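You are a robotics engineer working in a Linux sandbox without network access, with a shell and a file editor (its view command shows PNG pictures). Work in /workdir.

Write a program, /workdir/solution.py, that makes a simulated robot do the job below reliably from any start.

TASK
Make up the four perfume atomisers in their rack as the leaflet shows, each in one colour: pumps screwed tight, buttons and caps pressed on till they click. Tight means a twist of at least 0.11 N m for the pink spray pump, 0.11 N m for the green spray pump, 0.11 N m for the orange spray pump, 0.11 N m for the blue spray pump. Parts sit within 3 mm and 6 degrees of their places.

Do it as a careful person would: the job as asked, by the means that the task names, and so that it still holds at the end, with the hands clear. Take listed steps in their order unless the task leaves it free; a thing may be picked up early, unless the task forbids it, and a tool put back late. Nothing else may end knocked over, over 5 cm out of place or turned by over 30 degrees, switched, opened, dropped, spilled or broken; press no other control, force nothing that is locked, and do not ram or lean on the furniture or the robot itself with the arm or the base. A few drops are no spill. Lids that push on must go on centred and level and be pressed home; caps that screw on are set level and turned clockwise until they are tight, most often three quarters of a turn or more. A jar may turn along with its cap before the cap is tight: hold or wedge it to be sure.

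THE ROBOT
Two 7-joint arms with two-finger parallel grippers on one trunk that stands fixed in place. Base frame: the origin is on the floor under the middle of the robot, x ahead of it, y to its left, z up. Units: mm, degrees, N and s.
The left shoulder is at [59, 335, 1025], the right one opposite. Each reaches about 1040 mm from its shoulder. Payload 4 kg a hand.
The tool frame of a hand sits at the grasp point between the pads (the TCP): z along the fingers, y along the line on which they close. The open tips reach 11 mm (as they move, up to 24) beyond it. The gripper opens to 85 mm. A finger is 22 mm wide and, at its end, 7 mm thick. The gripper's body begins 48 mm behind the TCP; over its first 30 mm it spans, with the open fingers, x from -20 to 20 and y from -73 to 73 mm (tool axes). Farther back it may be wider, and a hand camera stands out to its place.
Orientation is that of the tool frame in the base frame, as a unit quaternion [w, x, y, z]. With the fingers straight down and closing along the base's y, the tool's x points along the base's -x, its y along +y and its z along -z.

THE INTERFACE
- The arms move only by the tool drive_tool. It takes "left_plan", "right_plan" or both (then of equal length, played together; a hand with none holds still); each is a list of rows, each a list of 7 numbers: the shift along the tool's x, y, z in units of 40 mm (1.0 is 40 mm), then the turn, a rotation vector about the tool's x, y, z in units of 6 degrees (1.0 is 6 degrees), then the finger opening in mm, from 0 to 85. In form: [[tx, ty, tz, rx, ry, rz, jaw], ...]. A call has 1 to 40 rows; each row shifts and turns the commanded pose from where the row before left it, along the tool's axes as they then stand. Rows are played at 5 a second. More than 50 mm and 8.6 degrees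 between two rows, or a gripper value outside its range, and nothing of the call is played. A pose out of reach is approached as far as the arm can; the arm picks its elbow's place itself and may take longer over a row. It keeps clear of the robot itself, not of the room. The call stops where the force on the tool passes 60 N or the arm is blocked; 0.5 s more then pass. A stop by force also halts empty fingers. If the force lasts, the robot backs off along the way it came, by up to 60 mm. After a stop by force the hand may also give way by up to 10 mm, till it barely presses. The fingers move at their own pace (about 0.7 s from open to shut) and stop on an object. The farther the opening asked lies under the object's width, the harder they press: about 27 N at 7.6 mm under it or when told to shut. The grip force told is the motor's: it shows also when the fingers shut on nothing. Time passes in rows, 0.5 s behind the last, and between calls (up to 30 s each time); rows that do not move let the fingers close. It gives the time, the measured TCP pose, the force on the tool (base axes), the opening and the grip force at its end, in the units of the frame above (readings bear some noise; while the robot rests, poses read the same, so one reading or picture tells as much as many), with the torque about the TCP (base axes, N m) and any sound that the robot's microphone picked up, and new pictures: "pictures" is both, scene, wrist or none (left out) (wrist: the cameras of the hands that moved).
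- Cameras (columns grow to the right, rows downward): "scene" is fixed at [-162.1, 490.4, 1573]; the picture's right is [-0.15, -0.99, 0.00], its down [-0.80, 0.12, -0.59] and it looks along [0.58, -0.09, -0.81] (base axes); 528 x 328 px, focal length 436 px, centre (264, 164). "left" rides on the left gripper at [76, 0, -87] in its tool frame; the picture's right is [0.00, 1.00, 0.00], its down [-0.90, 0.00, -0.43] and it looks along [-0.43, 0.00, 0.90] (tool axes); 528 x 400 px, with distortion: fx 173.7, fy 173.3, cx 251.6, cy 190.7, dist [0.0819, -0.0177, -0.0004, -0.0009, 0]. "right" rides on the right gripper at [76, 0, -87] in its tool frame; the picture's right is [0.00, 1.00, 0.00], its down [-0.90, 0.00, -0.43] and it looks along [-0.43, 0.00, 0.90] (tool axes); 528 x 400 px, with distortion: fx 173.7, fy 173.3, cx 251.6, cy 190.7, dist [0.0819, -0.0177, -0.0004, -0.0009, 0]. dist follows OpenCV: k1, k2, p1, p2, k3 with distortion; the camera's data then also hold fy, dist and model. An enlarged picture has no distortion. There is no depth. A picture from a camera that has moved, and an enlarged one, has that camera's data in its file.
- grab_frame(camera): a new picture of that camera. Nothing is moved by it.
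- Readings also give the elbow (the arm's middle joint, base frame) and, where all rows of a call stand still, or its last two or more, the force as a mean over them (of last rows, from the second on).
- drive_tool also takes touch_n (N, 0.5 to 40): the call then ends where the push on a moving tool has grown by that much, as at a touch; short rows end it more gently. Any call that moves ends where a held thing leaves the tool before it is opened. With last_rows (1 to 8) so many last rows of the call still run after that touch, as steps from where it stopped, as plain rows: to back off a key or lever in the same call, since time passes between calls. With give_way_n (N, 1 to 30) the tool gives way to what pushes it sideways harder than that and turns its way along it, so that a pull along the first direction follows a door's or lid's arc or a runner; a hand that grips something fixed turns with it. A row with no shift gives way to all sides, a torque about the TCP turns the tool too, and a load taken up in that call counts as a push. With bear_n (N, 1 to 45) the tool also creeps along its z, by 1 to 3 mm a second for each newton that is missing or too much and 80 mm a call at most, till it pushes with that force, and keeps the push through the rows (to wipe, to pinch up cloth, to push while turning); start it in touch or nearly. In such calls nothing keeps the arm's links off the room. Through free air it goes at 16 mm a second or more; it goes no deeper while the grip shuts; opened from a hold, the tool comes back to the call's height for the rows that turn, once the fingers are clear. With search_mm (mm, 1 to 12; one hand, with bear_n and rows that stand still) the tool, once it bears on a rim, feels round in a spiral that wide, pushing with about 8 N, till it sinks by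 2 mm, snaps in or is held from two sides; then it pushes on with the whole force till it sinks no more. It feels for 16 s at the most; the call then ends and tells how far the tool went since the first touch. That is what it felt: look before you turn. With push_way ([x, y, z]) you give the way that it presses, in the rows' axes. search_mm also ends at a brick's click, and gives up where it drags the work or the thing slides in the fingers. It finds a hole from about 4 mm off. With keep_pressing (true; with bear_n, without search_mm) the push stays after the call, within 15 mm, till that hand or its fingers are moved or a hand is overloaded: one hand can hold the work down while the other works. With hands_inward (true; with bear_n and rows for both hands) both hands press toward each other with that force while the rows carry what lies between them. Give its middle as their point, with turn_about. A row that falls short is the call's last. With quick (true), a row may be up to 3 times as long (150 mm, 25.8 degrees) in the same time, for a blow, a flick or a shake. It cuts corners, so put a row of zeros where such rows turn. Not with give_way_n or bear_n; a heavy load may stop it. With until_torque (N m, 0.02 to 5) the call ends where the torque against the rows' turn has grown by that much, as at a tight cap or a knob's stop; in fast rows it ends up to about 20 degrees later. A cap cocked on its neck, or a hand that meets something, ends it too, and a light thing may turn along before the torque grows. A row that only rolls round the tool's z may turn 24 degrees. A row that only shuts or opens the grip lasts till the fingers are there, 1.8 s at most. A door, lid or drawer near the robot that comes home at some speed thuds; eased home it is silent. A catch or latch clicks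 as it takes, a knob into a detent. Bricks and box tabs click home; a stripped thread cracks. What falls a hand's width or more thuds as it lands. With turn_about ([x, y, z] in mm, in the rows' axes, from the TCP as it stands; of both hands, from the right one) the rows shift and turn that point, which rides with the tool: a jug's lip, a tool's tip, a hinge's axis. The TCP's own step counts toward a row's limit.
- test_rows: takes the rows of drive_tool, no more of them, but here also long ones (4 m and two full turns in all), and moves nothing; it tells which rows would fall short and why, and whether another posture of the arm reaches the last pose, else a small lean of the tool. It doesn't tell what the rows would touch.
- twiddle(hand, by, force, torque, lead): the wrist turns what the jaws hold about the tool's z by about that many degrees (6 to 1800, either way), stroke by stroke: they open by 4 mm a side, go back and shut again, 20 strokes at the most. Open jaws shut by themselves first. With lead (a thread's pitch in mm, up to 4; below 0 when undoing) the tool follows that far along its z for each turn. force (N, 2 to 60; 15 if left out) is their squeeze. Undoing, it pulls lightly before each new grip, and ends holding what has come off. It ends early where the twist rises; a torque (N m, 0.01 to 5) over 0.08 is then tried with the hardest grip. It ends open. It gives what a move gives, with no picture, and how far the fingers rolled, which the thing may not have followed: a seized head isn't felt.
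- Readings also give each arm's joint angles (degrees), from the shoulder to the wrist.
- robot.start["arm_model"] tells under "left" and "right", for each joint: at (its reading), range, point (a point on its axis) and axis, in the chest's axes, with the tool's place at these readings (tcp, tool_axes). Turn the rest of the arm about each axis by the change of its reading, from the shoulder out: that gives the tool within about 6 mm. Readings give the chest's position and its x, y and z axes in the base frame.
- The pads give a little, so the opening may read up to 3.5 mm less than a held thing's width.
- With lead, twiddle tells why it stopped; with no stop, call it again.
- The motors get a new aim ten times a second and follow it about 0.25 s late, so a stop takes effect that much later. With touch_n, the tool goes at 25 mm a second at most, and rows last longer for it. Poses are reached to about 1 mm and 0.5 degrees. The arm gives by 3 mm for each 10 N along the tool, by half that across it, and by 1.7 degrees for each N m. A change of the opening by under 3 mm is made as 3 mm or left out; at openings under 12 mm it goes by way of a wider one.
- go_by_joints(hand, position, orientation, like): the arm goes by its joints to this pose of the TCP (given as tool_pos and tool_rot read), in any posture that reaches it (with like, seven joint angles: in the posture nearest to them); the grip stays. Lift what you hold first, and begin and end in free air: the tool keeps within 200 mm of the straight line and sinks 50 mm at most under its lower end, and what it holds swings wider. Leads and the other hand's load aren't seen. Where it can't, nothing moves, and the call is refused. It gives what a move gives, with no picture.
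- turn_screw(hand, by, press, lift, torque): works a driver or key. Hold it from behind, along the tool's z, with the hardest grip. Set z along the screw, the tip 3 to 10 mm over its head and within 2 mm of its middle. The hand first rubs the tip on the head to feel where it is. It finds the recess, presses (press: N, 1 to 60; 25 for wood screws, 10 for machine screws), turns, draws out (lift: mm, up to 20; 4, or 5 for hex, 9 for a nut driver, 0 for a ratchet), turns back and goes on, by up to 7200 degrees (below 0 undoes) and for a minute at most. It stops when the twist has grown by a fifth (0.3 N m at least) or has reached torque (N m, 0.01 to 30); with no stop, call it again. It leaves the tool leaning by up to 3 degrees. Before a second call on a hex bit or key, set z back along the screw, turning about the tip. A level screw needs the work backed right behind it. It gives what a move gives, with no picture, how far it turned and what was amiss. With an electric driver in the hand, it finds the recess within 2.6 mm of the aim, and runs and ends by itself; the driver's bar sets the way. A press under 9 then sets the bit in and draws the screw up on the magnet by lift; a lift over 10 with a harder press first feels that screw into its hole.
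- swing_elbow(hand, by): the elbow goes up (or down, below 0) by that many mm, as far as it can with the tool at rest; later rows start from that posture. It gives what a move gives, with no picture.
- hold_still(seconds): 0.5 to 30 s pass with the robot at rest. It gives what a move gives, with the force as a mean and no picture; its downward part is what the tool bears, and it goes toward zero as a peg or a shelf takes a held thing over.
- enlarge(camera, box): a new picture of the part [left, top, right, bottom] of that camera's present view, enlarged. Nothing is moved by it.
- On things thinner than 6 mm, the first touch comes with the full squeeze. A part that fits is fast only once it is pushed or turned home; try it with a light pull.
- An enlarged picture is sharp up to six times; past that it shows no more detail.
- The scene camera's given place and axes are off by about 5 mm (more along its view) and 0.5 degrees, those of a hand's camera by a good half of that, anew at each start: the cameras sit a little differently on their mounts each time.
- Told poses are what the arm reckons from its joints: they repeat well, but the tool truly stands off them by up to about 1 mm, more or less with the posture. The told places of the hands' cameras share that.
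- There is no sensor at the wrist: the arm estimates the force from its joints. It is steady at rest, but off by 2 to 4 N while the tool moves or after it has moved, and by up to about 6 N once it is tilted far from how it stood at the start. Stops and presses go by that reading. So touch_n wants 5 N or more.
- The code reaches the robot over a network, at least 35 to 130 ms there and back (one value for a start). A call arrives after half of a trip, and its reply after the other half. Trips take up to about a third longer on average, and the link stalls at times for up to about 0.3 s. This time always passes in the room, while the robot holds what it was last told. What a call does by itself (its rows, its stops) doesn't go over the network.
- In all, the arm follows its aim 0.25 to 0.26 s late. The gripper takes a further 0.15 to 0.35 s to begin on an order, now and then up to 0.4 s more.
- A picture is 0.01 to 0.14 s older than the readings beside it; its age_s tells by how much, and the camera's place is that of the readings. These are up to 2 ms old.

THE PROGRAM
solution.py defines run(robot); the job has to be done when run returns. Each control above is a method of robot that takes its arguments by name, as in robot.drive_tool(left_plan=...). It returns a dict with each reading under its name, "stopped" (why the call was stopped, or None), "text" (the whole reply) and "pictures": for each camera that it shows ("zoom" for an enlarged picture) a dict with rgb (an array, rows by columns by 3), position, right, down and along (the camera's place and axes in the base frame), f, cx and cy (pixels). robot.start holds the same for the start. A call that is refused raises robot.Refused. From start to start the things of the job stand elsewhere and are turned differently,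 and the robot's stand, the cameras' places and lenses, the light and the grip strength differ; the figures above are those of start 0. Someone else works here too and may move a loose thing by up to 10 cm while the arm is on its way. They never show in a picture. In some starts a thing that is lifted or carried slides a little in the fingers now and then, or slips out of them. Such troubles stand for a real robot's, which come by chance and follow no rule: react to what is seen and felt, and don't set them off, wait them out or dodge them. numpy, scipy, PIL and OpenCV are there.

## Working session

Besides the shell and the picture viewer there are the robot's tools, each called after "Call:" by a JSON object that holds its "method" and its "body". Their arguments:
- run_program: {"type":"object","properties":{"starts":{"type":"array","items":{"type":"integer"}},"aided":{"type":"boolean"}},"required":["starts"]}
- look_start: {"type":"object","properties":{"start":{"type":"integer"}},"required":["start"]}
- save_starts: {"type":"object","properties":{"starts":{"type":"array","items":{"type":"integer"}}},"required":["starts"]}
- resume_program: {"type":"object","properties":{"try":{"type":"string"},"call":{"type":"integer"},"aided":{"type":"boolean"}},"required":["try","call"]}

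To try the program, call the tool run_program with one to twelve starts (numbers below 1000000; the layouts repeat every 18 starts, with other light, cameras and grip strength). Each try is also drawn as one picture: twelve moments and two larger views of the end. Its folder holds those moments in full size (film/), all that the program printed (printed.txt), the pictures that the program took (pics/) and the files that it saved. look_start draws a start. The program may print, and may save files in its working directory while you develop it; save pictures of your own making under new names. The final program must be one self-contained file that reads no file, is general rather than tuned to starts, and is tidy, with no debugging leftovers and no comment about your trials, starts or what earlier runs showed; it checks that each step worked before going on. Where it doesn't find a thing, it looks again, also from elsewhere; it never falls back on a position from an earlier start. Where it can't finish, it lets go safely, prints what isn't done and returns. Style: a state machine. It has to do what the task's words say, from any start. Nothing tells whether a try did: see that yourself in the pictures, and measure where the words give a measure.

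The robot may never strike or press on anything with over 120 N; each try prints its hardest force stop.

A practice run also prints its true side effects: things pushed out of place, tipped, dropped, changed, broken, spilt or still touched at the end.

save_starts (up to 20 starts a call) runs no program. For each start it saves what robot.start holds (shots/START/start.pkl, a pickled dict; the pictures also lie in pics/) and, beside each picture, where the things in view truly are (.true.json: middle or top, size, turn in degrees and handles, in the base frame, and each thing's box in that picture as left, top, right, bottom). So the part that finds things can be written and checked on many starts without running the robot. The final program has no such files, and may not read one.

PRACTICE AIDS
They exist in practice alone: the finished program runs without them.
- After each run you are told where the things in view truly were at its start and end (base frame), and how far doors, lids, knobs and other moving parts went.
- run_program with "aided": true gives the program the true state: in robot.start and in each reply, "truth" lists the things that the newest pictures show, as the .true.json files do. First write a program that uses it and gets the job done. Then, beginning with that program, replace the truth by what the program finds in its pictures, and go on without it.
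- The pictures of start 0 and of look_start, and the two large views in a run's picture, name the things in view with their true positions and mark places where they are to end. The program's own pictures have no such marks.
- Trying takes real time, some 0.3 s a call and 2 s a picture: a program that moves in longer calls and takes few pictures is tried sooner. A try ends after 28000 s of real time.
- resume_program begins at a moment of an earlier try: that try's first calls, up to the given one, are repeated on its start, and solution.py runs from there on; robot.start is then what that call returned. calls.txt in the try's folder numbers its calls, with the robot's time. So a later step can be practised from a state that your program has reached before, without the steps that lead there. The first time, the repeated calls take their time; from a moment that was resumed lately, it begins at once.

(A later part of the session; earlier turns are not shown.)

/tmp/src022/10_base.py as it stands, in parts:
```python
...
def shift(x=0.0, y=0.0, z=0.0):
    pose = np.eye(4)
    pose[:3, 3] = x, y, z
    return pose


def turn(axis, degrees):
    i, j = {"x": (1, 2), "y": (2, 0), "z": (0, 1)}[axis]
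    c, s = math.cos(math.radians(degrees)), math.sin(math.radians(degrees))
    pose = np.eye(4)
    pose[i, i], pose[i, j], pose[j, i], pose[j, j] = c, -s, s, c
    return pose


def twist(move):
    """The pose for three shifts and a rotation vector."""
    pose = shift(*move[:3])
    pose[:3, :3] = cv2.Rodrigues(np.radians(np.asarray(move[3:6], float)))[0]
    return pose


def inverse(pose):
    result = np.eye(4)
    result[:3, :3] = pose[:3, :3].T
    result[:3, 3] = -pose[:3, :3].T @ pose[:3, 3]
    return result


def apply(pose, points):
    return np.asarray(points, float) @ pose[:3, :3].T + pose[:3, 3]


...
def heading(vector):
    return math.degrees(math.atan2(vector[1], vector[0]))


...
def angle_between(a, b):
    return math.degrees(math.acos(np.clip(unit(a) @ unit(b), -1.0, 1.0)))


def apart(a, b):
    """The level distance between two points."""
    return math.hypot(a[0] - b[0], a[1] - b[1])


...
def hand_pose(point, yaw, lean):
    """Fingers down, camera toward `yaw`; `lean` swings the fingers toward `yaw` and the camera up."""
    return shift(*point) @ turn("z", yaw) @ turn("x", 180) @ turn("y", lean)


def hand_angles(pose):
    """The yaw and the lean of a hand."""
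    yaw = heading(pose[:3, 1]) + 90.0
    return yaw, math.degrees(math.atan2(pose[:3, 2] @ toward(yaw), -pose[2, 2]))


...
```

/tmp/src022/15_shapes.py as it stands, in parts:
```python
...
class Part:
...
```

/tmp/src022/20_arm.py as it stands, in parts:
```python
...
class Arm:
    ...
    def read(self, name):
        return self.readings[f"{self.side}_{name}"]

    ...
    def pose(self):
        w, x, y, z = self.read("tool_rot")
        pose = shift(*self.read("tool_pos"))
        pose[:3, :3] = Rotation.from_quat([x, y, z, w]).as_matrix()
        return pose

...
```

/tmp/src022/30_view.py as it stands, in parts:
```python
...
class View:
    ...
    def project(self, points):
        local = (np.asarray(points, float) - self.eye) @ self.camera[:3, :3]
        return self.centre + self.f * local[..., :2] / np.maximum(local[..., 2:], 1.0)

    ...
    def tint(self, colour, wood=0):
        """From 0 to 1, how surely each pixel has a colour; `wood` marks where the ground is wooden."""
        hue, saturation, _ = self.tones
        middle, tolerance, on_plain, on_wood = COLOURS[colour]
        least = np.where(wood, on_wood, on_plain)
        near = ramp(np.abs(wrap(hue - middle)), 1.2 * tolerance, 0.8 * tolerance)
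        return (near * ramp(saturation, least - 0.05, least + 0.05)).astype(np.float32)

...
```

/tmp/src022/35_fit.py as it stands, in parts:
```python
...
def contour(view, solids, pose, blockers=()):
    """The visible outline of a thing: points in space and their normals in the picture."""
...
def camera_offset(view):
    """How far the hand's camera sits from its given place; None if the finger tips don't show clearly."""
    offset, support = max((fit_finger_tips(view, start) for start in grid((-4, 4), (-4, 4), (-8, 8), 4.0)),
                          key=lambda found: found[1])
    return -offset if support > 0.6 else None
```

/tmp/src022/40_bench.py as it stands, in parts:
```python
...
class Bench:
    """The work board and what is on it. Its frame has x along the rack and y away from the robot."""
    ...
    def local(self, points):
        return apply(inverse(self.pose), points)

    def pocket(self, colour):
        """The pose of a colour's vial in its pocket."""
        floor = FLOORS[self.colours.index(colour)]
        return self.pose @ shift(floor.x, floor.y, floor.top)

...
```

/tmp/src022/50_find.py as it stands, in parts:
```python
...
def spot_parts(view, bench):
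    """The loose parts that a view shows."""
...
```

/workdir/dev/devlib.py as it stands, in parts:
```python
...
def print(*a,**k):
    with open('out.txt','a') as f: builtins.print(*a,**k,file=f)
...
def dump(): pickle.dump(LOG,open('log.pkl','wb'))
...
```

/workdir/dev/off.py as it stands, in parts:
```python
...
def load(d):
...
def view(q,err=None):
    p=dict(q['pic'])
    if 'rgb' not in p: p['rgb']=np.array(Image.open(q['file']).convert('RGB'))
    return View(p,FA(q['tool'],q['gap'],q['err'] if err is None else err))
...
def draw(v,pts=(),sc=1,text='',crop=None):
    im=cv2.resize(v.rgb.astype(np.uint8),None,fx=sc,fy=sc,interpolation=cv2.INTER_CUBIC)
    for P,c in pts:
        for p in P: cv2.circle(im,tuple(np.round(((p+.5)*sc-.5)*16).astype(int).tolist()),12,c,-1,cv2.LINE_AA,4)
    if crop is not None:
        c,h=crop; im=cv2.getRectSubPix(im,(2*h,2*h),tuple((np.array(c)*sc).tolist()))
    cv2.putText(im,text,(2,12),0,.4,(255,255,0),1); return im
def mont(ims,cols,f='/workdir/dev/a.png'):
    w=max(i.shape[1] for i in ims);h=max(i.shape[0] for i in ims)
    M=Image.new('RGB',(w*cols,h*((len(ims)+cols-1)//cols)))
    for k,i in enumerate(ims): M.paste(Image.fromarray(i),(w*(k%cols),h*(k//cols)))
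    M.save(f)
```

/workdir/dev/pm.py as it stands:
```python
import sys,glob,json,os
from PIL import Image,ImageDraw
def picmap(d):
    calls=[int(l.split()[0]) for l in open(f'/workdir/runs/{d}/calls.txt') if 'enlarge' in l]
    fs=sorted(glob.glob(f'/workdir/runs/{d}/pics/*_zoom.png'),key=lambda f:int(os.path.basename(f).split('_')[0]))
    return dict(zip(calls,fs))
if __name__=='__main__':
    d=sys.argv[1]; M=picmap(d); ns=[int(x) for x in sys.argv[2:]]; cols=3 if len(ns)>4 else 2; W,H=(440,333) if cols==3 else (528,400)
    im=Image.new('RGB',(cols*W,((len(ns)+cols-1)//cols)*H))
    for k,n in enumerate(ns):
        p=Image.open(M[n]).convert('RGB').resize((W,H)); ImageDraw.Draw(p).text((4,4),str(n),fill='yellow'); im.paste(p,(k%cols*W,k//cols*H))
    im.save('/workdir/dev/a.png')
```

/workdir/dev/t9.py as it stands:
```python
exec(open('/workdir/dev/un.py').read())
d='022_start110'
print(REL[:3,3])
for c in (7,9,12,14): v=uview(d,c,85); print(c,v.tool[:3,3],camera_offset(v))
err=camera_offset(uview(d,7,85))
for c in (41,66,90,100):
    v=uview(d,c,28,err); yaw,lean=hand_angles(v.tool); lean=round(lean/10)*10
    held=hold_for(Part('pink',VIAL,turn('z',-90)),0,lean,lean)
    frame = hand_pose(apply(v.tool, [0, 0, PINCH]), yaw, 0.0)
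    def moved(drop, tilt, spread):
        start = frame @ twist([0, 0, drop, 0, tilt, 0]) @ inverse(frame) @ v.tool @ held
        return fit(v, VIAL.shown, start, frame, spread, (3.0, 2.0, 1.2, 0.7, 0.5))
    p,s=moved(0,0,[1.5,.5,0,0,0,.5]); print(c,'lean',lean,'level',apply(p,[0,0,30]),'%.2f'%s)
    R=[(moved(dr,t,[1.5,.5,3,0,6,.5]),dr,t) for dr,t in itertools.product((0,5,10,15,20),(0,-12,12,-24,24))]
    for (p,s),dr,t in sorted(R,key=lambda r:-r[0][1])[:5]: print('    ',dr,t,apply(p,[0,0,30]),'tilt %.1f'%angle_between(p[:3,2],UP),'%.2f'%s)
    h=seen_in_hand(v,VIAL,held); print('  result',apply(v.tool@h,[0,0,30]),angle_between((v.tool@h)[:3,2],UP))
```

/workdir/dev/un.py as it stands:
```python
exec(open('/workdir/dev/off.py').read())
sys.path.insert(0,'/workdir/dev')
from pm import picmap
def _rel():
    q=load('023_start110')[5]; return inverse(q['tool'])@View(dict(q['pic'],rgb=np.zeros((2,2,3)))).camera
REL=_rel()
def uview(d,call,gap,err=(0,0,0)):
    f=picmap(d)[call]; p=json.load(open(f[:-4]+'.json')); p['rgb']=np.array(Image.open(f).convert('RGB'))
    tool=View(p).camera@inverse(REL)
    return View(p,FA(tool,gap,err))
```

```bash
cd /workdir && sed -i 's/err=camera_offset(uview(d,7,85))/err=camera_offset(uview(d,12,85))/' dev/t9.py && python3 dev/t9.py | tail -28
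```

```text
41 lean 10 level [680.92  46.14 882.43] 0.30
     10 0 [678.78  46.29 876.61] tilt 0.6 0.75
     5 0 [679.02  46.29 877.15] tilt 0.4 0.74
     0 0 [679.3   46.27 877.77] tilt 0.1 0.73
     5 -12 [679.26  46.27 877.68] tilt 0.1 0.70
     0 -12 [679.48  46.27 878.13] tilt 0.1 0.69
  result [680.24  46.22 882.43] 0.03333929529208041
66 lean 20 level [679.19 -17.59 883.22] 0.65
     0 0 [678.6  -17.54 881.27] tilt 0.5 0.91
     0 -12 [678.63 -17.54 881.35] tilt 0.4 0.91
     0 12 [678.58 -17.54 881.18] tilt 0.6 0.90
     5 0 [678.5  -17.54 880.9 ] tilt 0.6 0.88
     10 0 [678.4  -17.54 880.56] tilt 0.7 0.86
  result [679.19 -17.59 883.22] 0.29977802110530144
90 lean 30 level [681.36 -82.7  882.89] 0.31
     20 -12 [680.19 -82.25 862.21] tilt 3.3 0.97
     15 -12 [680.3  -82.21 862.83] tilt 3.1 0.92
     10 -12 [680.41 -82.18 863.54] tilt 3.0 0.81
     20 0 [681.62 -82.26 862.48] tilt 1.6 0.76
     15 0 [681.79 -82.21 863.97] tilt 1.3 0.73
  result [680.3  -82.21 862.83] 3.1378008602344174
100 lean 30 level [678.38 -81.55 902.22] 0.41
     20 0 [680.81 -82.8  882.67] tilt 10.2 0.84
     15 12 [682.02 -82.77 884.61] tilt 14.3 0.82
     20 12 [682.   -82.78 883.9 ] tilt 14.5 0.81
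     15 0 [680.93 -82.81 883.89] tilt 10.2 0.79
     15 -12 [672.97 -82.84 886.06] tilt 6.7 0.66
  result [682.02 -82.77 884.61] 14.297514655417302
```

```bash
cd /workdir && cat > dev/t10.py <<'EOF'
exec(open('/workdir/dev/un.py').read())
d='022_start110'
err=camera_offset(uview(d,12,85))
B=shift(686,-50,758)@turn('z',-90); b=Bench(B,list(COLOURS))
for c in ('pink','green'): b.fitted.append(Part(c,VIAL,b.pocket(c)))
_settle=settle
def settle(v,p,*a,**k):
    r=_settle(v,p,*a,**k); print('      ',p,p.stance,b.local(p.middle),round(heading(p.pose[:3,2])),'sup %.2f'%r); return r
_match=match; G={}
def match(v,e,p,patch):
    g=_match(v,e,p,patch); k=(p.colour,p.kind.name,p.stance,round(p.pose[2,3])); G[k]=max(G.get(k,-1e9),round(g)); return g
ims=[]
for c in (122,123):
    v=uview(d,c,85,err); G.clear()
    P=spot_parts(v,b)
    for p in P: print(c,p,p.stance,b.local(p.middle),'%.2f'%p.score,'%.1f'%p.detail)
    print({k:g for k,g in G.items() if k[0]=='orange' and k[1]=='vial'})
    ims.append(draw(v,[(v.project(contour(v,p.kind.coloured,p.pose)[0]),(255,255,0)) for p in P]))
mont(ims,2)
EOF
python3 dev/t10.py | grep -v "pink\|blue\|green"
```

```text
       orange vial 0 [34.53 31.13 40.  ] 1 sup 0.32
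       orange pump 0 [186.9   24.61  56.5 ] -33 sup 0.64
       orange vial 0 [35.04 46.11 58.  ] -87 sup 0.29
       orange vial 90 [33.91 33.74 41.9 ] -180 sup 0.48
       orange pump 90 [36.59 52.75 40.5 ] -179 sup 0.38
       orange cap 0 [36.19 51.94 41.5 ] -79 sup 0.27
       orange cap 90 [32.75 53.31 40.4 ] 90 sup 0.47
122 orange cap 90 [32.75 53.31 40.4 ] 0.40 1.4
122 orange vial 0 [34.53 31.13 40.  ] 0.59 1.4
{('orange', 'vial', 0, 768): 2048, ('orange', 'vial', 0, 786): 903, ('orange', 'vial', 90, 800): 958}
       orange vial 0 [32.94 28.62 40.  ] -18 sup 0.33
       orange vial 0 [32.39 46.05 58.  ] 67 sup 0.32
       orange vial 90 [33.87 32.09 41.9 ] -180 sup 0.39
       orange pump 90 [36.43 52.55 40.5 ] -179 sup 0.43
       orange cap 0 [36.02 51.82 41.5 ] -155 sup 0.26
       orange cap 90 [34.6  53.03 40.4 ] 92 sup 0.48
123 orange vial 0 [32.94 28.62 40.  ] 0.50 4.1
{('orange', 'vial', 0, 768): 13718, ('orange', 'vial', 0, 786): 3117, ('orange', 'vial', 90, 800): 4172}
```

View /workdir/dev/a.png

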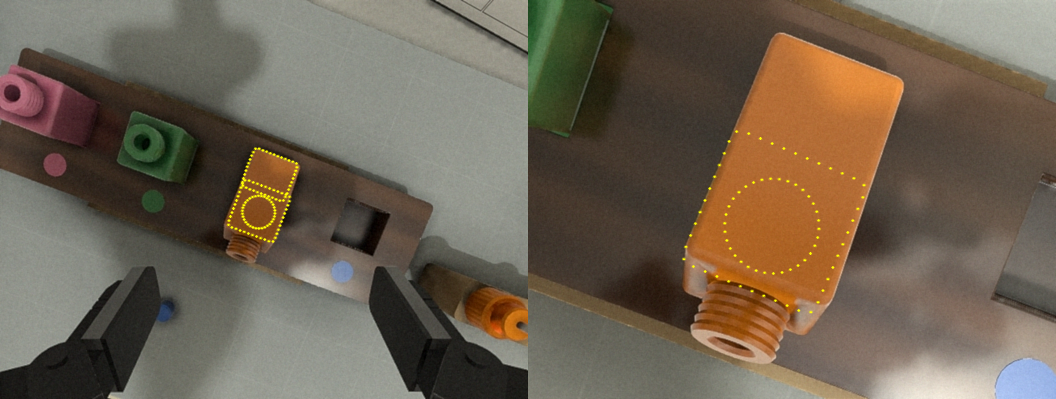

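```bash
cd /workdir && cat > dev/t11.py <<'EOF'
exec(open('/workdir/dev/un.py').read())
d='022_start110'
err=camera_offset(uview(d,12,85))
ims=[]
for c in (122,123):
    v=uview(d,c,85,err); h,s,br=v.tones
    ims+= [np.dstack([v.tint('orange',True)*255]*3).astype(np.uint8)]
for c in (122,123):
    v=uview(d,c,85,err); h,s,br=v.tones
    ims+= [cv2.applyColorMap((s*255).astype(np.uint8),cv2.COLORMAP_JET)[...,::-1].copy()]
for (x,y) in ((300,80),(330,100),(290,140),(250,220),(220,320),(420,200),(120,200),(80,280),(420,350)): print((x,y),v.rgb[y,x],'h%.0f s%.2f b%.0f'%(h[y,x],s[y,x],br[y,x]))
mont(ims,2)
EOF
python3 dev/t11.py
```

```text
(300, 80) [216. 130.  59.] h28 s0.65 b202
(330, 100) [212. 130.  59.] h29 s0.66 b198
(290, 140) [178. 107.  53.] h27 s0.62 b167
(250, 220) [175.  99.  42.] h28 s0.69 b164
(220, 320) [140.  71.   7.] h30 s0.87 b132
(420, 200) [102.  86.  73.] h23 s0.17 b94
(120, 200) [62. 53. 44.] h22 s0.13 b58
(80, 280) [60. 51. 41.] h28 s0.18 b56
(420, 350) [138. 125. 116.] h335 s0.03 b128
```

View /workdir/dev/a.png

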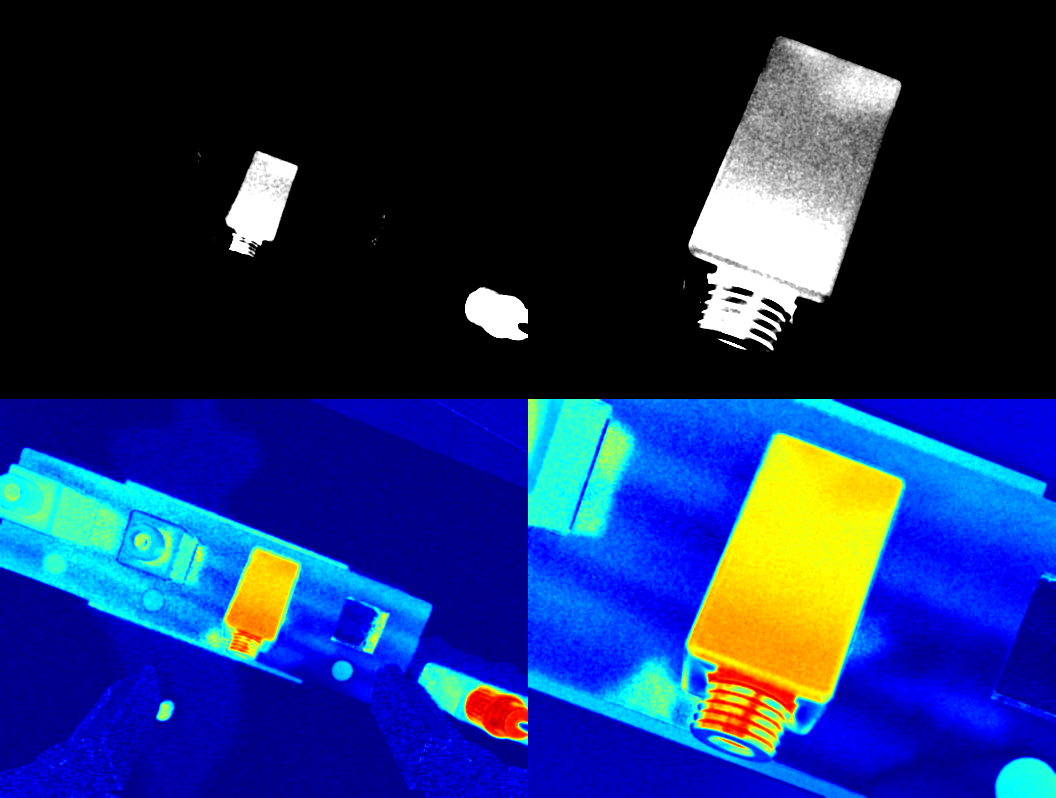

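```bash
cd /workdir && cat > dev/slides.py <<'EOF'
import re,glob,numpy as np,collections
tot=collections.Counter()
for f in sorted(glob.glob('runs/0[12]*/out.txt')):
    kind=None; last=None; ev=[]; n=0
    for l in open(f,errors='ignore'):
        m=re.match(r'== (\w+) (\w+) (\w+)',l)
        if m:
            kind=m.group(3); col=m.group(2)
            if m.group(1)=='pick': n+=1
        m=re.search(r'seen_in_hand.*change \[([^\]]*)\].*mid\[([^\]]*)\]',l)
        if m: last=np.array(m.group(2).split(),float); ch=np.array(m.group(1).split(),float)
        m=re.search(r'check_hold<.*TRUE \(\[([^\]]*)\], ([-\d.]+), (\d+)',l)
        if m and last is not None:
            t=np.array(m.group(1).split(','),float); tot[kind]+=1
            if kind=='pump': t[2]+=16
            d=t-last
            if abs(d[2])>2.2 and np.abs(d[:2]).max()<25 or np.abs(ch).max()>4: ev.append(f'{n}:{kind} dz{d[2]:.0f} ch{np.abs(ch).max():.0f} tilt{m.group(3)}')
            last=None
        if 'left the tool' in l and l.startswith('  #') or 'no longer in the fingers' in l: ev.append(f'{n}:{kind} OUT')
    if ev: print(f[5:-8],ev[:8])
print(tot)
EOF
python3 dev/slides.py | cut -c1-220
```

```text
013_start16 ['0:None OUT']
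016_start10 ['13:cap dz3 ch0 tilt1']
016_start11 ['1:vial dz4 ch7 tilt2', '2:vial dz3 ch2 tilt0']
016_start12 ['1:vial OUT', '2:vial dz3 ch3 tilt78']
016_start17 ['14:button OUT']
016_start4 ['12:button dz4 ch4 tilt0']
016_start6 ['4:vial dz4 ch2 tilt0', '11:button dz3 ch1 tilt2']
016_start7 ['3:vial dz3 ch5 tilt1']
016_start8 ['12:button dz3 ch1 tilt15']
018_start19 ['2:vial dz-1 ch15 tilt1', '8:pump dz3 ch1 tilt1']
018_start20 ['1:vial dz3 ch5 tilt0', '2:vial dz2 ch1 tilt0', '12:button OUT']
018_start21 ['1:vial dz2 ch1 tilt0', '2:vial dz3 ch1 tilt15', '3:vial dz4 ch4 tilt1', '4:vial dz3 ch1 tilt0', '5:vial dz3 ch0 tilt0', '6:pump dz3 ch1 tilt0', '7:pump dz3 ch1 tilt1', '8:pump dz3 ch1 tilt0']
018_start29 ['13:button dz5 ch3 tilt0', '18:button dz11 ch7 tilt90', '19:button dz3 ch2 tilt166', '20:button dz3 ch1 tilt105', '21:button dz3 ch2 tilt14']
018_start31 ['3:vial OUT', '13:button OUT']
018_start32 ['10:button dz8 ch6 tilt0']
018_start33 ['13:button dz5 ch4 tilt0']
018_start34 ['5:pump dz2 ch1 tilt0', '9:button dz6 ch5 tilt0', '10:button dz2 ch1 tilt90', '11:button dz6 ch5 tilt14']
021_start24 ['1:vial dz6 ch0 tilt0', '2:vial dz6 ch0 tilt0', '2:vial dz5 ch0 tilt0', '3:vial dz6 ch0 tilt0', '3:vial dz5 ch0 tilt0', '4:vial dz6 ch0 tilt0', '12:pump dz6 ch0 tilt2', '12:pump dz6 ch0 tilt2']
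021_start25 ['6:pump dz3 ch1 tilt3', '6:pump dz3 ch0 tilt2']
021_start26 ['12:button dz2 ch1 tilt15']
021_start50 ['1:vial dz-2 ch1 tilt0', '3:vial dz-3 ch0 tilt1']
023_start107 ['3:vial dz-3 ch0 tilt0']
023_start108 ['3:vial dz-3 ch0 tilt0']
023_start109 ['4:vial dz-2 ch0 tilt0']
023_start110 ['4:vial OUT', '5:vial dz-3 ch2 tilt1']
Counter({'vial': 177, 'button': 152, 'cap': 139, 'pump': 131})
```

```bash
cd /workdir && for r in 016_start17 018_start20 018_start31 016_start12; do echo "-- $r"; grep -a -B7 -A1 "left the tool;.*'\]\|no longer in the fingers" runs/$r/out.txt | grep -av "fit<" | sed 's/ q \[[^]]*\]//; s/ T \[[^]]*\]//' | cut -c1-190 | head -20; done
```

```text
-- 016_start17
    [settle<found_again] sup 0.80 blue button mid[ 661.34 -190.62  762.69] st0 yaw171 top111 sc1.00 d5.1 faced=True TRUE ([662.0, -191.0, 763.0], 168.0, 0) 
    [colour_share<found_again] 0.98 
  #569 drive r n1 t=1048.7 p [ 659.9 -187.7  801.5] e [-0.47  0.31  0.8 ] F [ 2.1 -0.6 -0.6] g 28.9 0.0  
  #570 drive r n5 t=1050.2 p [ 660.2 -188.4  783.8] e [-0.17 -0.38 -0.15] F [-0.5 -1.3 -0.4] g 28.9 0.0 {'touch_n': 9.0} 
  #571 drive r n1 t=1051.4 p [ 660.2 -188.   784.9] e [-0.17  0.02  0.95] F [-1.4 -1.9 -0.1] g 12.7 27.7  
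  #572 drive r n3 t=1052.5 p [ 660.4 -187.7  804.7] e [0.02 0.34 0.75] F [ 0.9 -1.5  0.4] g 12.7 27.9  
== insert blue button t=1052.5 wall=2109
  #573 drive r n17 t=1054.7 p [ 572.1 -330.7  864.8] e [104.48 166.21 -41.36] F [ 0.5 -3.2  0.4] g 0.0 22.0  ['stopped in row 9 (right hand): the held thing left the tool; the commanded pose
blue button, INSERT: the right arm was stopped: stopped in row 9 (right hand): the held thing left the tool; the commanded pose is now the measured one
-- 018_start20
    [settle<found_again] sup 0.97 orange button mid[585.52 123.06 762.81] st0 yaw-112 top130 sc1.00 d5.3 faced=True TRUE ([586.0, 122.0, 763.0], -112.0, 0) 
    [colour_share<found_again] 0.98 
  #582 drive l n1 t=1082.2 p [581.8 126.9 801. ] e [-0.35 -0.45 -0.08] F [-0.9 -0.7 -1.3] g 28.8 0.1  
  #583 drive l n5 t=1083.7 p [582.  126.5 784. ] e [-0.14 -0.86 -0.15] F [-0.5 -0.9 -1.4] g 28.8 0.1 {'touch_n': 9.0} 
  #584 drive l n1 t=1084.9 p [582.  126.5 783.8] e [-0.14 -0.86 -0.35] F [-0.6 -0.9 -1.4] g 12.7 32.7  
  #585 drive l n3 t=1086.1 p [582.1 127.7 804.5] e [-0.01  0.31  0.35] F [ 0.1 -0.5 -2.1] g 12.7 32.8  
== insert orange button t=1086.1 wall=2322
  #586 drive l n12 t=1088.4 p [649.    0.3 880.6] e [-31.59  57.99 -24.46] F [-1.4 -0.7 -2.6] g 0.0 27.0  ['stopped in row 8 (left hand): the held thing left the tool; the commanded pose is 
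orange button, INSERT: the left arm was stopped: stopped in row 8 (left hand): the held thing left the tool; the commanded pose is now the measured one
-- 018_start31
    [settle<found_again] sup 0.74 orange vial mid[644.79  95.01 787.57] st0 yaw140 top-152 sc0.94 d4.4 faced=True TRUE ([645.0, 95.0, 788.0], 140.0, 0) 
    [colour_share<found_again] 0.93 
  #77 drive l n1 t=142.9 p [646.9  97.1 847.9] e [ 0.34 -0.01 -0.55] F [-0.8  0.1 -0.7] g 44.8 0.0  
  #78 drive l n9 t=145.3 p [646.3  97.4 812.9] e [-0.26  0.3  -0.41] F [-0.8  0.1  0.1] g 44.8 0.0 {'touch_n': 9.0} 
  #79 drive l n1 t=146.6 p [646.2  97.4 813.2] e [-0.36  0.3  -0.11] F [-0.7  0.1  0. ] g 28.1 27.7  
  #80 drive l n3 t=147.8 p [646.4  96.9 832.9] e [-0.14 -0.18 -0.42] F [-1.2 -1.6 -3.4] g 28.1 28.0  
== insert orange vial t=147.8 wall=301
  #81 drive l n24 t=150.8 p [659.9  83.5 896.7] e [-15.98  15.46  -4.51] F [-0.3  0.8 -0.6] g 0.0 22.3  ['stopped in row 13 (left hand): the held thing left the tool; the commanded pose is n
orange vial, INSERT: the left arm was stopped: stopped in row 13 (left hand): the held thing left the tool; the commanded pose is now the measured one
--
    [colour_share<found_again] 0.96 
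  #568 drive l n1 t=1083.8 p [755.8 375.2 801.2] e [ 0.9  -0.26  0.07] F [ 0.5 -0.3  0. ] g 29.2 0.1  
  #569 drive l n5 t=1085.3 p [755.4 374.4 783.9] e [ 0.49 -1.09 -0.38] F [ 0.5  0.2 -1.9] g 29.2 0.1 {'touch_n': 9.0} 
  #570 drive l n1 t=1086.5 p [755.5 374.5 784.4] e [ 0.59 -0.99  0.12] F [ 0.8  0.4 -1.2] g 12.9 27.6  
  #571 drive l n3 t=1087.7 p [756.4 374.5 804.4] e [ 1.48 -1.01  0.11] F [-1.2  0.1 -1.7] g 12.9 27.5  
== insert orange button t=1087.7 wall=2337
  #572 drive l n21 t=1092.5 p [681.8  92.  905.4] e [ 0.05 -0.26 -0.28] F [ 0.5  1.4 -1.3] g 8.5 23.8  
orange button, INSERT: it is no longer in the fingers
== recover orange button t=1092.5 wall=2344
-- 016_start12
    [settle<found_again] sup 0.72 pink vial mid[556.49 325.57 753.53] st90 yaw-59 top118 sc0.92 d5.4 faced=False TRUE ([556.0, 328.0, 754.0], -68.0, 90) 
    [colour_share<found_again] 0.98 
  #32 drive l n1 t=66.0 p [547.7 343.2 798.3] e [0.28 0.74 0.35] F [-2.5  2.6 -3.6] g 44.3 0.2  
  #33 drive l n8 t=68.1 p [547.4 342.9 766.7] e [0.   0.38 0.04] F [-1.5  2.3 -3.3] g 44.3 0.0 {'touch_n': 9.0} 
  #34 drive l n1 t=69.5 p [547.4 342.9 766.6] e [ 0.    0.38 -0.06] F [-1.7  2.3 -3.3] g 28.1 23.7  
  #35 drive l n3 t=70.6 p [547.1 343.3 786.9] e [-0.3   0.8   0.21] F [-2.2  3.  -3.9] g 28.1 23.8  
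== set_down pink vial t=70.6 wall=82
  #36 drive l n38 t=72.2 p [546.7 342.7 894.5] e [-43.97 584.18  69.3 ] F [-1.4  3.5 -2.9] g 0.0 19.4  ['stopped in row 7 (left hand): the held thing left the tool; the commanded pose is now
pink vial, SET_DOWN: the left arm was stopped: stopped in row 7 (left hand): the held thing left the tool; the commanded pose is now the measured one
```

```bash
cd /workdir && grep -a -B2 -A8 "left the tool;.*'\]" runs/023_start110/out.txt | grep -av "fit<" | sed 's/ q \[[^]]*\]//; s/ T \[[^]]*\]//' | cut -c1-170; grep -a -A14 "^== seek blue vial" runs/023_start110/out.txt | grep -a -- "->" | cut -c1-200; echo; sed -n 100,125p runs/022_start108/calls.txt | tr '\n' ';'; cat dev/held_stat.py | head -40
```

```text
  #109 drive l n9 t=201.8 p [754.8 163.2 813. ] e [-0.17 -0.11 -0.79] F [0.6 1.2 1.8] g 43.9 0.1 {'touch_n': 9.0} 
  #110 drive l n1 t=203.8 p [755.  163.  813.6] e [ 0.03 -0.31 -0.19] F [0.7 1.3 2.4] g 28.1 22.1  
  #111 drive l n3 t=205.1 p [754.8 163.2 834.2] e [-0.2 -0.1  0.4] F [-0.4  0.4  0.6] g 16.8 22.4  ['stopped in row 3 (left hand): the held thing left the tool; the comma
blue vial, PICK: the left arm was stopped: stopped in row 3 (left hand): the held thing left the tool; the commanded pose is now the measured one
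== recover blue vial t=205.1 wall=358
  #112 hold_ l n0 t=206.3 p [754.7 163.2 834.2] e [-0.1  0.   0. ] F [ 0.   0.3 -0.1] g 16.8 22.7 {'seconds': 0.5} 
  #113 hold_ l n0 t=207.4 p [754.7 163.2 834.2] e [0. 0. 0.] F [-0.1  0.3  0. ] g 16.8 22.4 {'seconds': 0.5} 
  #114 hold_ l n0 t=208.5 p [754.7 163.2 834.2] e [0. 0. 0.] F [-0.1  0.4  0. ] g 16.8 23.0 {'seconds': 0.5} 
  #115 drive l n1 t=209.8 p [754.7 163.3 834.2] e [0.  0.1 0. ] F [-0.2  0.4 -0.1] g 27.1 0.0  
  #116 drive l n4 t=211.2 p [754.5 163.3 875.1] e [-0.23  0.14  0.88] F [ 1.7 -0.7 -0.2] g 27.1 0.1  
== seek blue vial t=211.2 wall=376
   -> blue vial mid[757.4  163.25 788.06] st0 yaw80 top-132 sc0.89 d4.3 faced=False TRUE ([758.0, 164.0, 788.0], 169.0, 0)
   -> blue vial mid[757.5  161.59 788.06] st0 yaw82 top-147 sc0.87 d4.3 faced=False TRUE ([758.0, 163.0, 788.0], 172.0, 0)
   -> blue vial mid[757.5  161.59 788.06] st0 yaw172 top-147 sc0.87 d4.3 faced=True TRUE ([758.0, 163.0, 788.0], 172.0, 0)

100 172.1 s enlarge;101 173.1 s drive_tool;102 175.4 s drive_tool;103 177.1 s drive_tool;104 178.2 s drive_tool;105 179.4 s drive_tool;106 180.4 s hold_still;107 181.5 s hold_still;108 182.6 s hold_still;109 183.7 s drive_tool;110 185.2 s drive_tool;111 188.0 s drive_tool;112 188.1 s enlarge;113 188.6 s enlarge;114 191.3 s drive_tool;115 191.3 s enlarge;116 194.3 s drive_tool;117 194.4 s enlarge;118 195.3 s drive_tool;119 197.7 s drive_tool;120 198.9 s drive_tool;121 200.2 s drive_tool;122 204.8 s drive_tool;123 204.8 s enlarge;124 204.9 s enlarge;125 208.5 s drive_tool;exec(open('/workdir/dev/off.py').read())
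D=pickle.load(open('/tmp/held.pkl','rb')); KN={k.name:k for k in KINDS}
from multiprocessing import Pool
def one(e):
    kind=KN[e['kind']]; v=view(e['q']); held=e['H0']
    frame = hand_pose(apply(v.tool, [0, 0, PINCH]), hand_angles(v.tool)[0], 0.0)
    def best_fit(drops, tilts):
        spread = [1.5, 0.5, 3.0 * any(drops), 0.0, 6.0 * any(tilts), 0.5]
        starts = [frame @ twist([0, 0, drop, 0, tilt, 0]) @ inverse(frame) @ v.tool @ held for drop, tilt in itertools.product(drops, tilts)]
        return max((fit(v, kind.shown, start, frame, spread, (3.0, 2.0, 1.2, 0.7, 0.5)) for start in starts), key=lambda f: f[1])
    fits = [best_fit([0], [0]), best_fit([0, 5, 10], [0]), best_fit([0, 5, 10], [0, -12, 12, -24, 24])]
    M=lambda p: apply(p,[0,0,kind.height/2])
    m0=M(v.tool@held); t=np.array(e['true'][0],float)+[0,0,15*(kind is PUMP)]
    return dict(kind=kind.name,d=e['d'],i=e['i'],state=e['state'],sup=[f[1] for f in fits],dz=[M(f[0])[2]-m0[2] for f in fits],tilt=[angle_between(f[0][:3,2],(v.tool@held)[:3,2]) for f in fits],
      lat=[apart(M(f[0]),t) for f in fits],lat0=apart(m0,t),tdz=t[2]-m0[2],ttilt=e['true'][2]-angle_between((v.tool@held)[:3,2],UP))
with Pool(8) as p: R=p.map(one,D)
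pickle.dump(R,open('/tmp/heldstat.pkl','wb'))
for k in KN:
    r=[x for x in R if x['kind']==k]
    print(k,len(r),'true dz pct',np.percentile([x['tdz'] for x in r],[0,5,50,95,100]).round(1),'sup0',np.percentile([x['sup'][0] for x in r],[0,5,50]).round(2),'lat level',np.percentile([x['lat'][0] for x in r],[50,90,100]).round(1),'lat none',np.percentile([x['lat0'] for x in r],[50,90,100]).round(1))
    for x in r:
        if max(x['sup'])-x['sup'][0]>0.22 or x['sup'][0]<0.45 or abs(x['tdz'])>3.5 or abs(x['ttilt'])>4:
            print('  ',x['d'][2:],x['i'],x['state'][:3],'sup',np.round(x['sup'],2),'dz',np.round(x['dz'][1:],1),'tilt %.0f'%x['tilt'][2],'| true dz %.1f tilt %.0f'%(x['tdz'],x['ttilt']),'lat',np.round(x['lat'],1))
```

```bash
cd /workdir && cat dev/held_ds.py; ls -la /tmp/held.pkl; nproc
```

```text
# dataset of in-hand pictures: expected hold, found hold, truth
exec(open('/workdir/dev/off.py').read())
D=[]
KN={k.name:k for k in KINDS}
for d in sorted(sum([glob.glob(p) for p in sys.argv[1:]],[])):
    d=os.path.basename(d); L=load(d); lines=open(f'runs/{d}/out.txt').read().splitlines()
    for i,l in enumerate(lines):
        if '[seen_in_hand' not in l: continue
        m=re.search(r'pic(\d+) (\w+)_(\w+)_(\w+)$',lines[i-1]); q=L[int(m[1])-1]
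        V=lambda k,l: np.array(re.search(k+r' ?\[([^\]]*)\]',l)[1].split(),float)
        change,rot,mid=V('change',l),V('rot',l),V('mid',l); held=V('held',lines[i+1])
        tr=eval(lines[i+1].split('TRUE ')[1]); kind=KN[m[4]]
        # found pose in the base frame: axis from held origin and middle
        o=apply(q['tool'],held); ax=unit(mid-o)
        y=q['tool'][:3,1]; x=unit(np.cross(y,ax)); P=shift(*o); P[:3,:3]=np.array([x,np.cross(ax,x),ax]).T
        H=inverse(q['tool'])@P
        H0=np.eye(4); H0[:3,:3]=twist([0,0,0,*-rot])[:3,:3]@H[:3,:3]; H0[:3,3]=held-change
        D.append(dict(d=d,i=q['i'],q=q,state=m[2],colour=m[3],kind=kind.name,H0=H0,H=H,true=tr))
pickle.dump(D,open('/tmp/held.pkl','wb')); print(len(D))
-rw-r--r-- 1 agent agent 1332195 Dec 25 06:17 /tmp/held.pkl
2
```

```bash
cd /workdir && python3 dev/held_ds.py 'runs/016_*' 'runs/018_*' 'runs/021_*' 'runs/023_*' && cat > dev/t12.py <<'EOF'
exec(open('/workdir/dev/off.py').read())
D=[e for e in pickle.load(open('/tmp/held.pkl','rb')) if e['kind']=='vial' and e['d'] not in('021_start24','018_start21')]
from multiprocessing import Pool
def one(e):
    kind=VIAL; v=view(e['q']); held=e['H0']
    frame = hand_pose(apply(v.tool, [0, 0, PINCH]), hand_angles(v.tool)[0], 0.0)
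    def best_fit(drops, tilts):
        spread = [1.5, 0.5, 3.0 * any(drops), 0.0, 6.0 * any(tilts), 0.5]
        starts = [frame @ twist([0, 0, drop, 0, tilt, 0]) @ inverse(frame) @ v.tool @ held for drop, tilt in itertools.product(drops, tilts)]
        return max((fit(v, kind.shown, start, frame, spread, (3.0, 2.0, 1.2, 0.7, 0.5)) for start in starts), key=lambda f: f[1])
    fits = [best_fit([0], [0]), best_fit([0, 4, 8,12,16,20], [0]), best_fit([0, 5, 10,15,20], [0, -12, 12, -24, 24])]
    M=lambda p: apply(p,[0,0,kind.height/2])
    m0=M(v.tool@held); t=np.array(e['true'][0],float)
    return dict(d=e['d'],i=e['i'],state=e['state'],lean=hand_angles(v.tool)[1],sup=[f[1] for f in fits],dz=[M(f[0])[2]-m0[2] for f in fits],tilt=[angle_between(f[0][:3,2],(v.tool@held)[:3,2]) for f in fits],
      lat=[apart(M(f[0]),t) for f in fits],lat0=apart(m0,t),tdz=t[2]-m0[2],ttilt=e['true'][2]-angle_between((v.tool@held)[:3,2],UP))
with Pool(2) as p: r=p.map(one,D)
pickle.dump(r,open('/tmp/heldstat.pkl','wb'))
for x in r:
    if max(x['sup'])-x['sup'][0]>0.15 or x['sup'][0]<0.5 or x['tdz']<-1.5 or abs(x['ttilt'])>4:
        print('  ',x['d'][2:],x['i'],x['state'][:3],'ln%.0f'%x['lean'],'sup',np.round(x['sup'],2),'dz',np.round(x['dz'][1:],1),'tilt %.0f'%x['tilt'][2],'| true dz %.1f tilt %.0f'%(x['tdz'],x['ttilt']),'lat %.1f'%x['lat0'],np.round(x['lat'],1))
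ins=[x for x in r if x['state']=='insert']
print(len(ins),[np.percentile([x['lat'][k] for x in ins],[50,90,100]).round(1) for k in range(3)],np.percentile([x['lat0'] for x in ins],[50,90,100]).round(1),'dz err',np.percentile([x['dz'][1]-x['tdz'] for x in ins],[0,5,50,95,100]).round(1))
EOF
time python3 dev/t12.py | cut -c1-170
```

```text
Traceback (most recent call last):
  File "/workdir/dev/held_ds.py", line 9, in <module>
    m=re.search(r'pic(\d+) (\w+)_(\w+)_(\w+)$',lines[i-1]); q=L[int(m[1])-1]
                                                                    ~^^^
TypeError: 'NoneType' object is not subscriptable
python3.13: can't open file '/workdir/dev/t12.py': [Errno 2] No such file or directory

real	0m0.023s
user	0m0.012s
sys	0m0.010s
```

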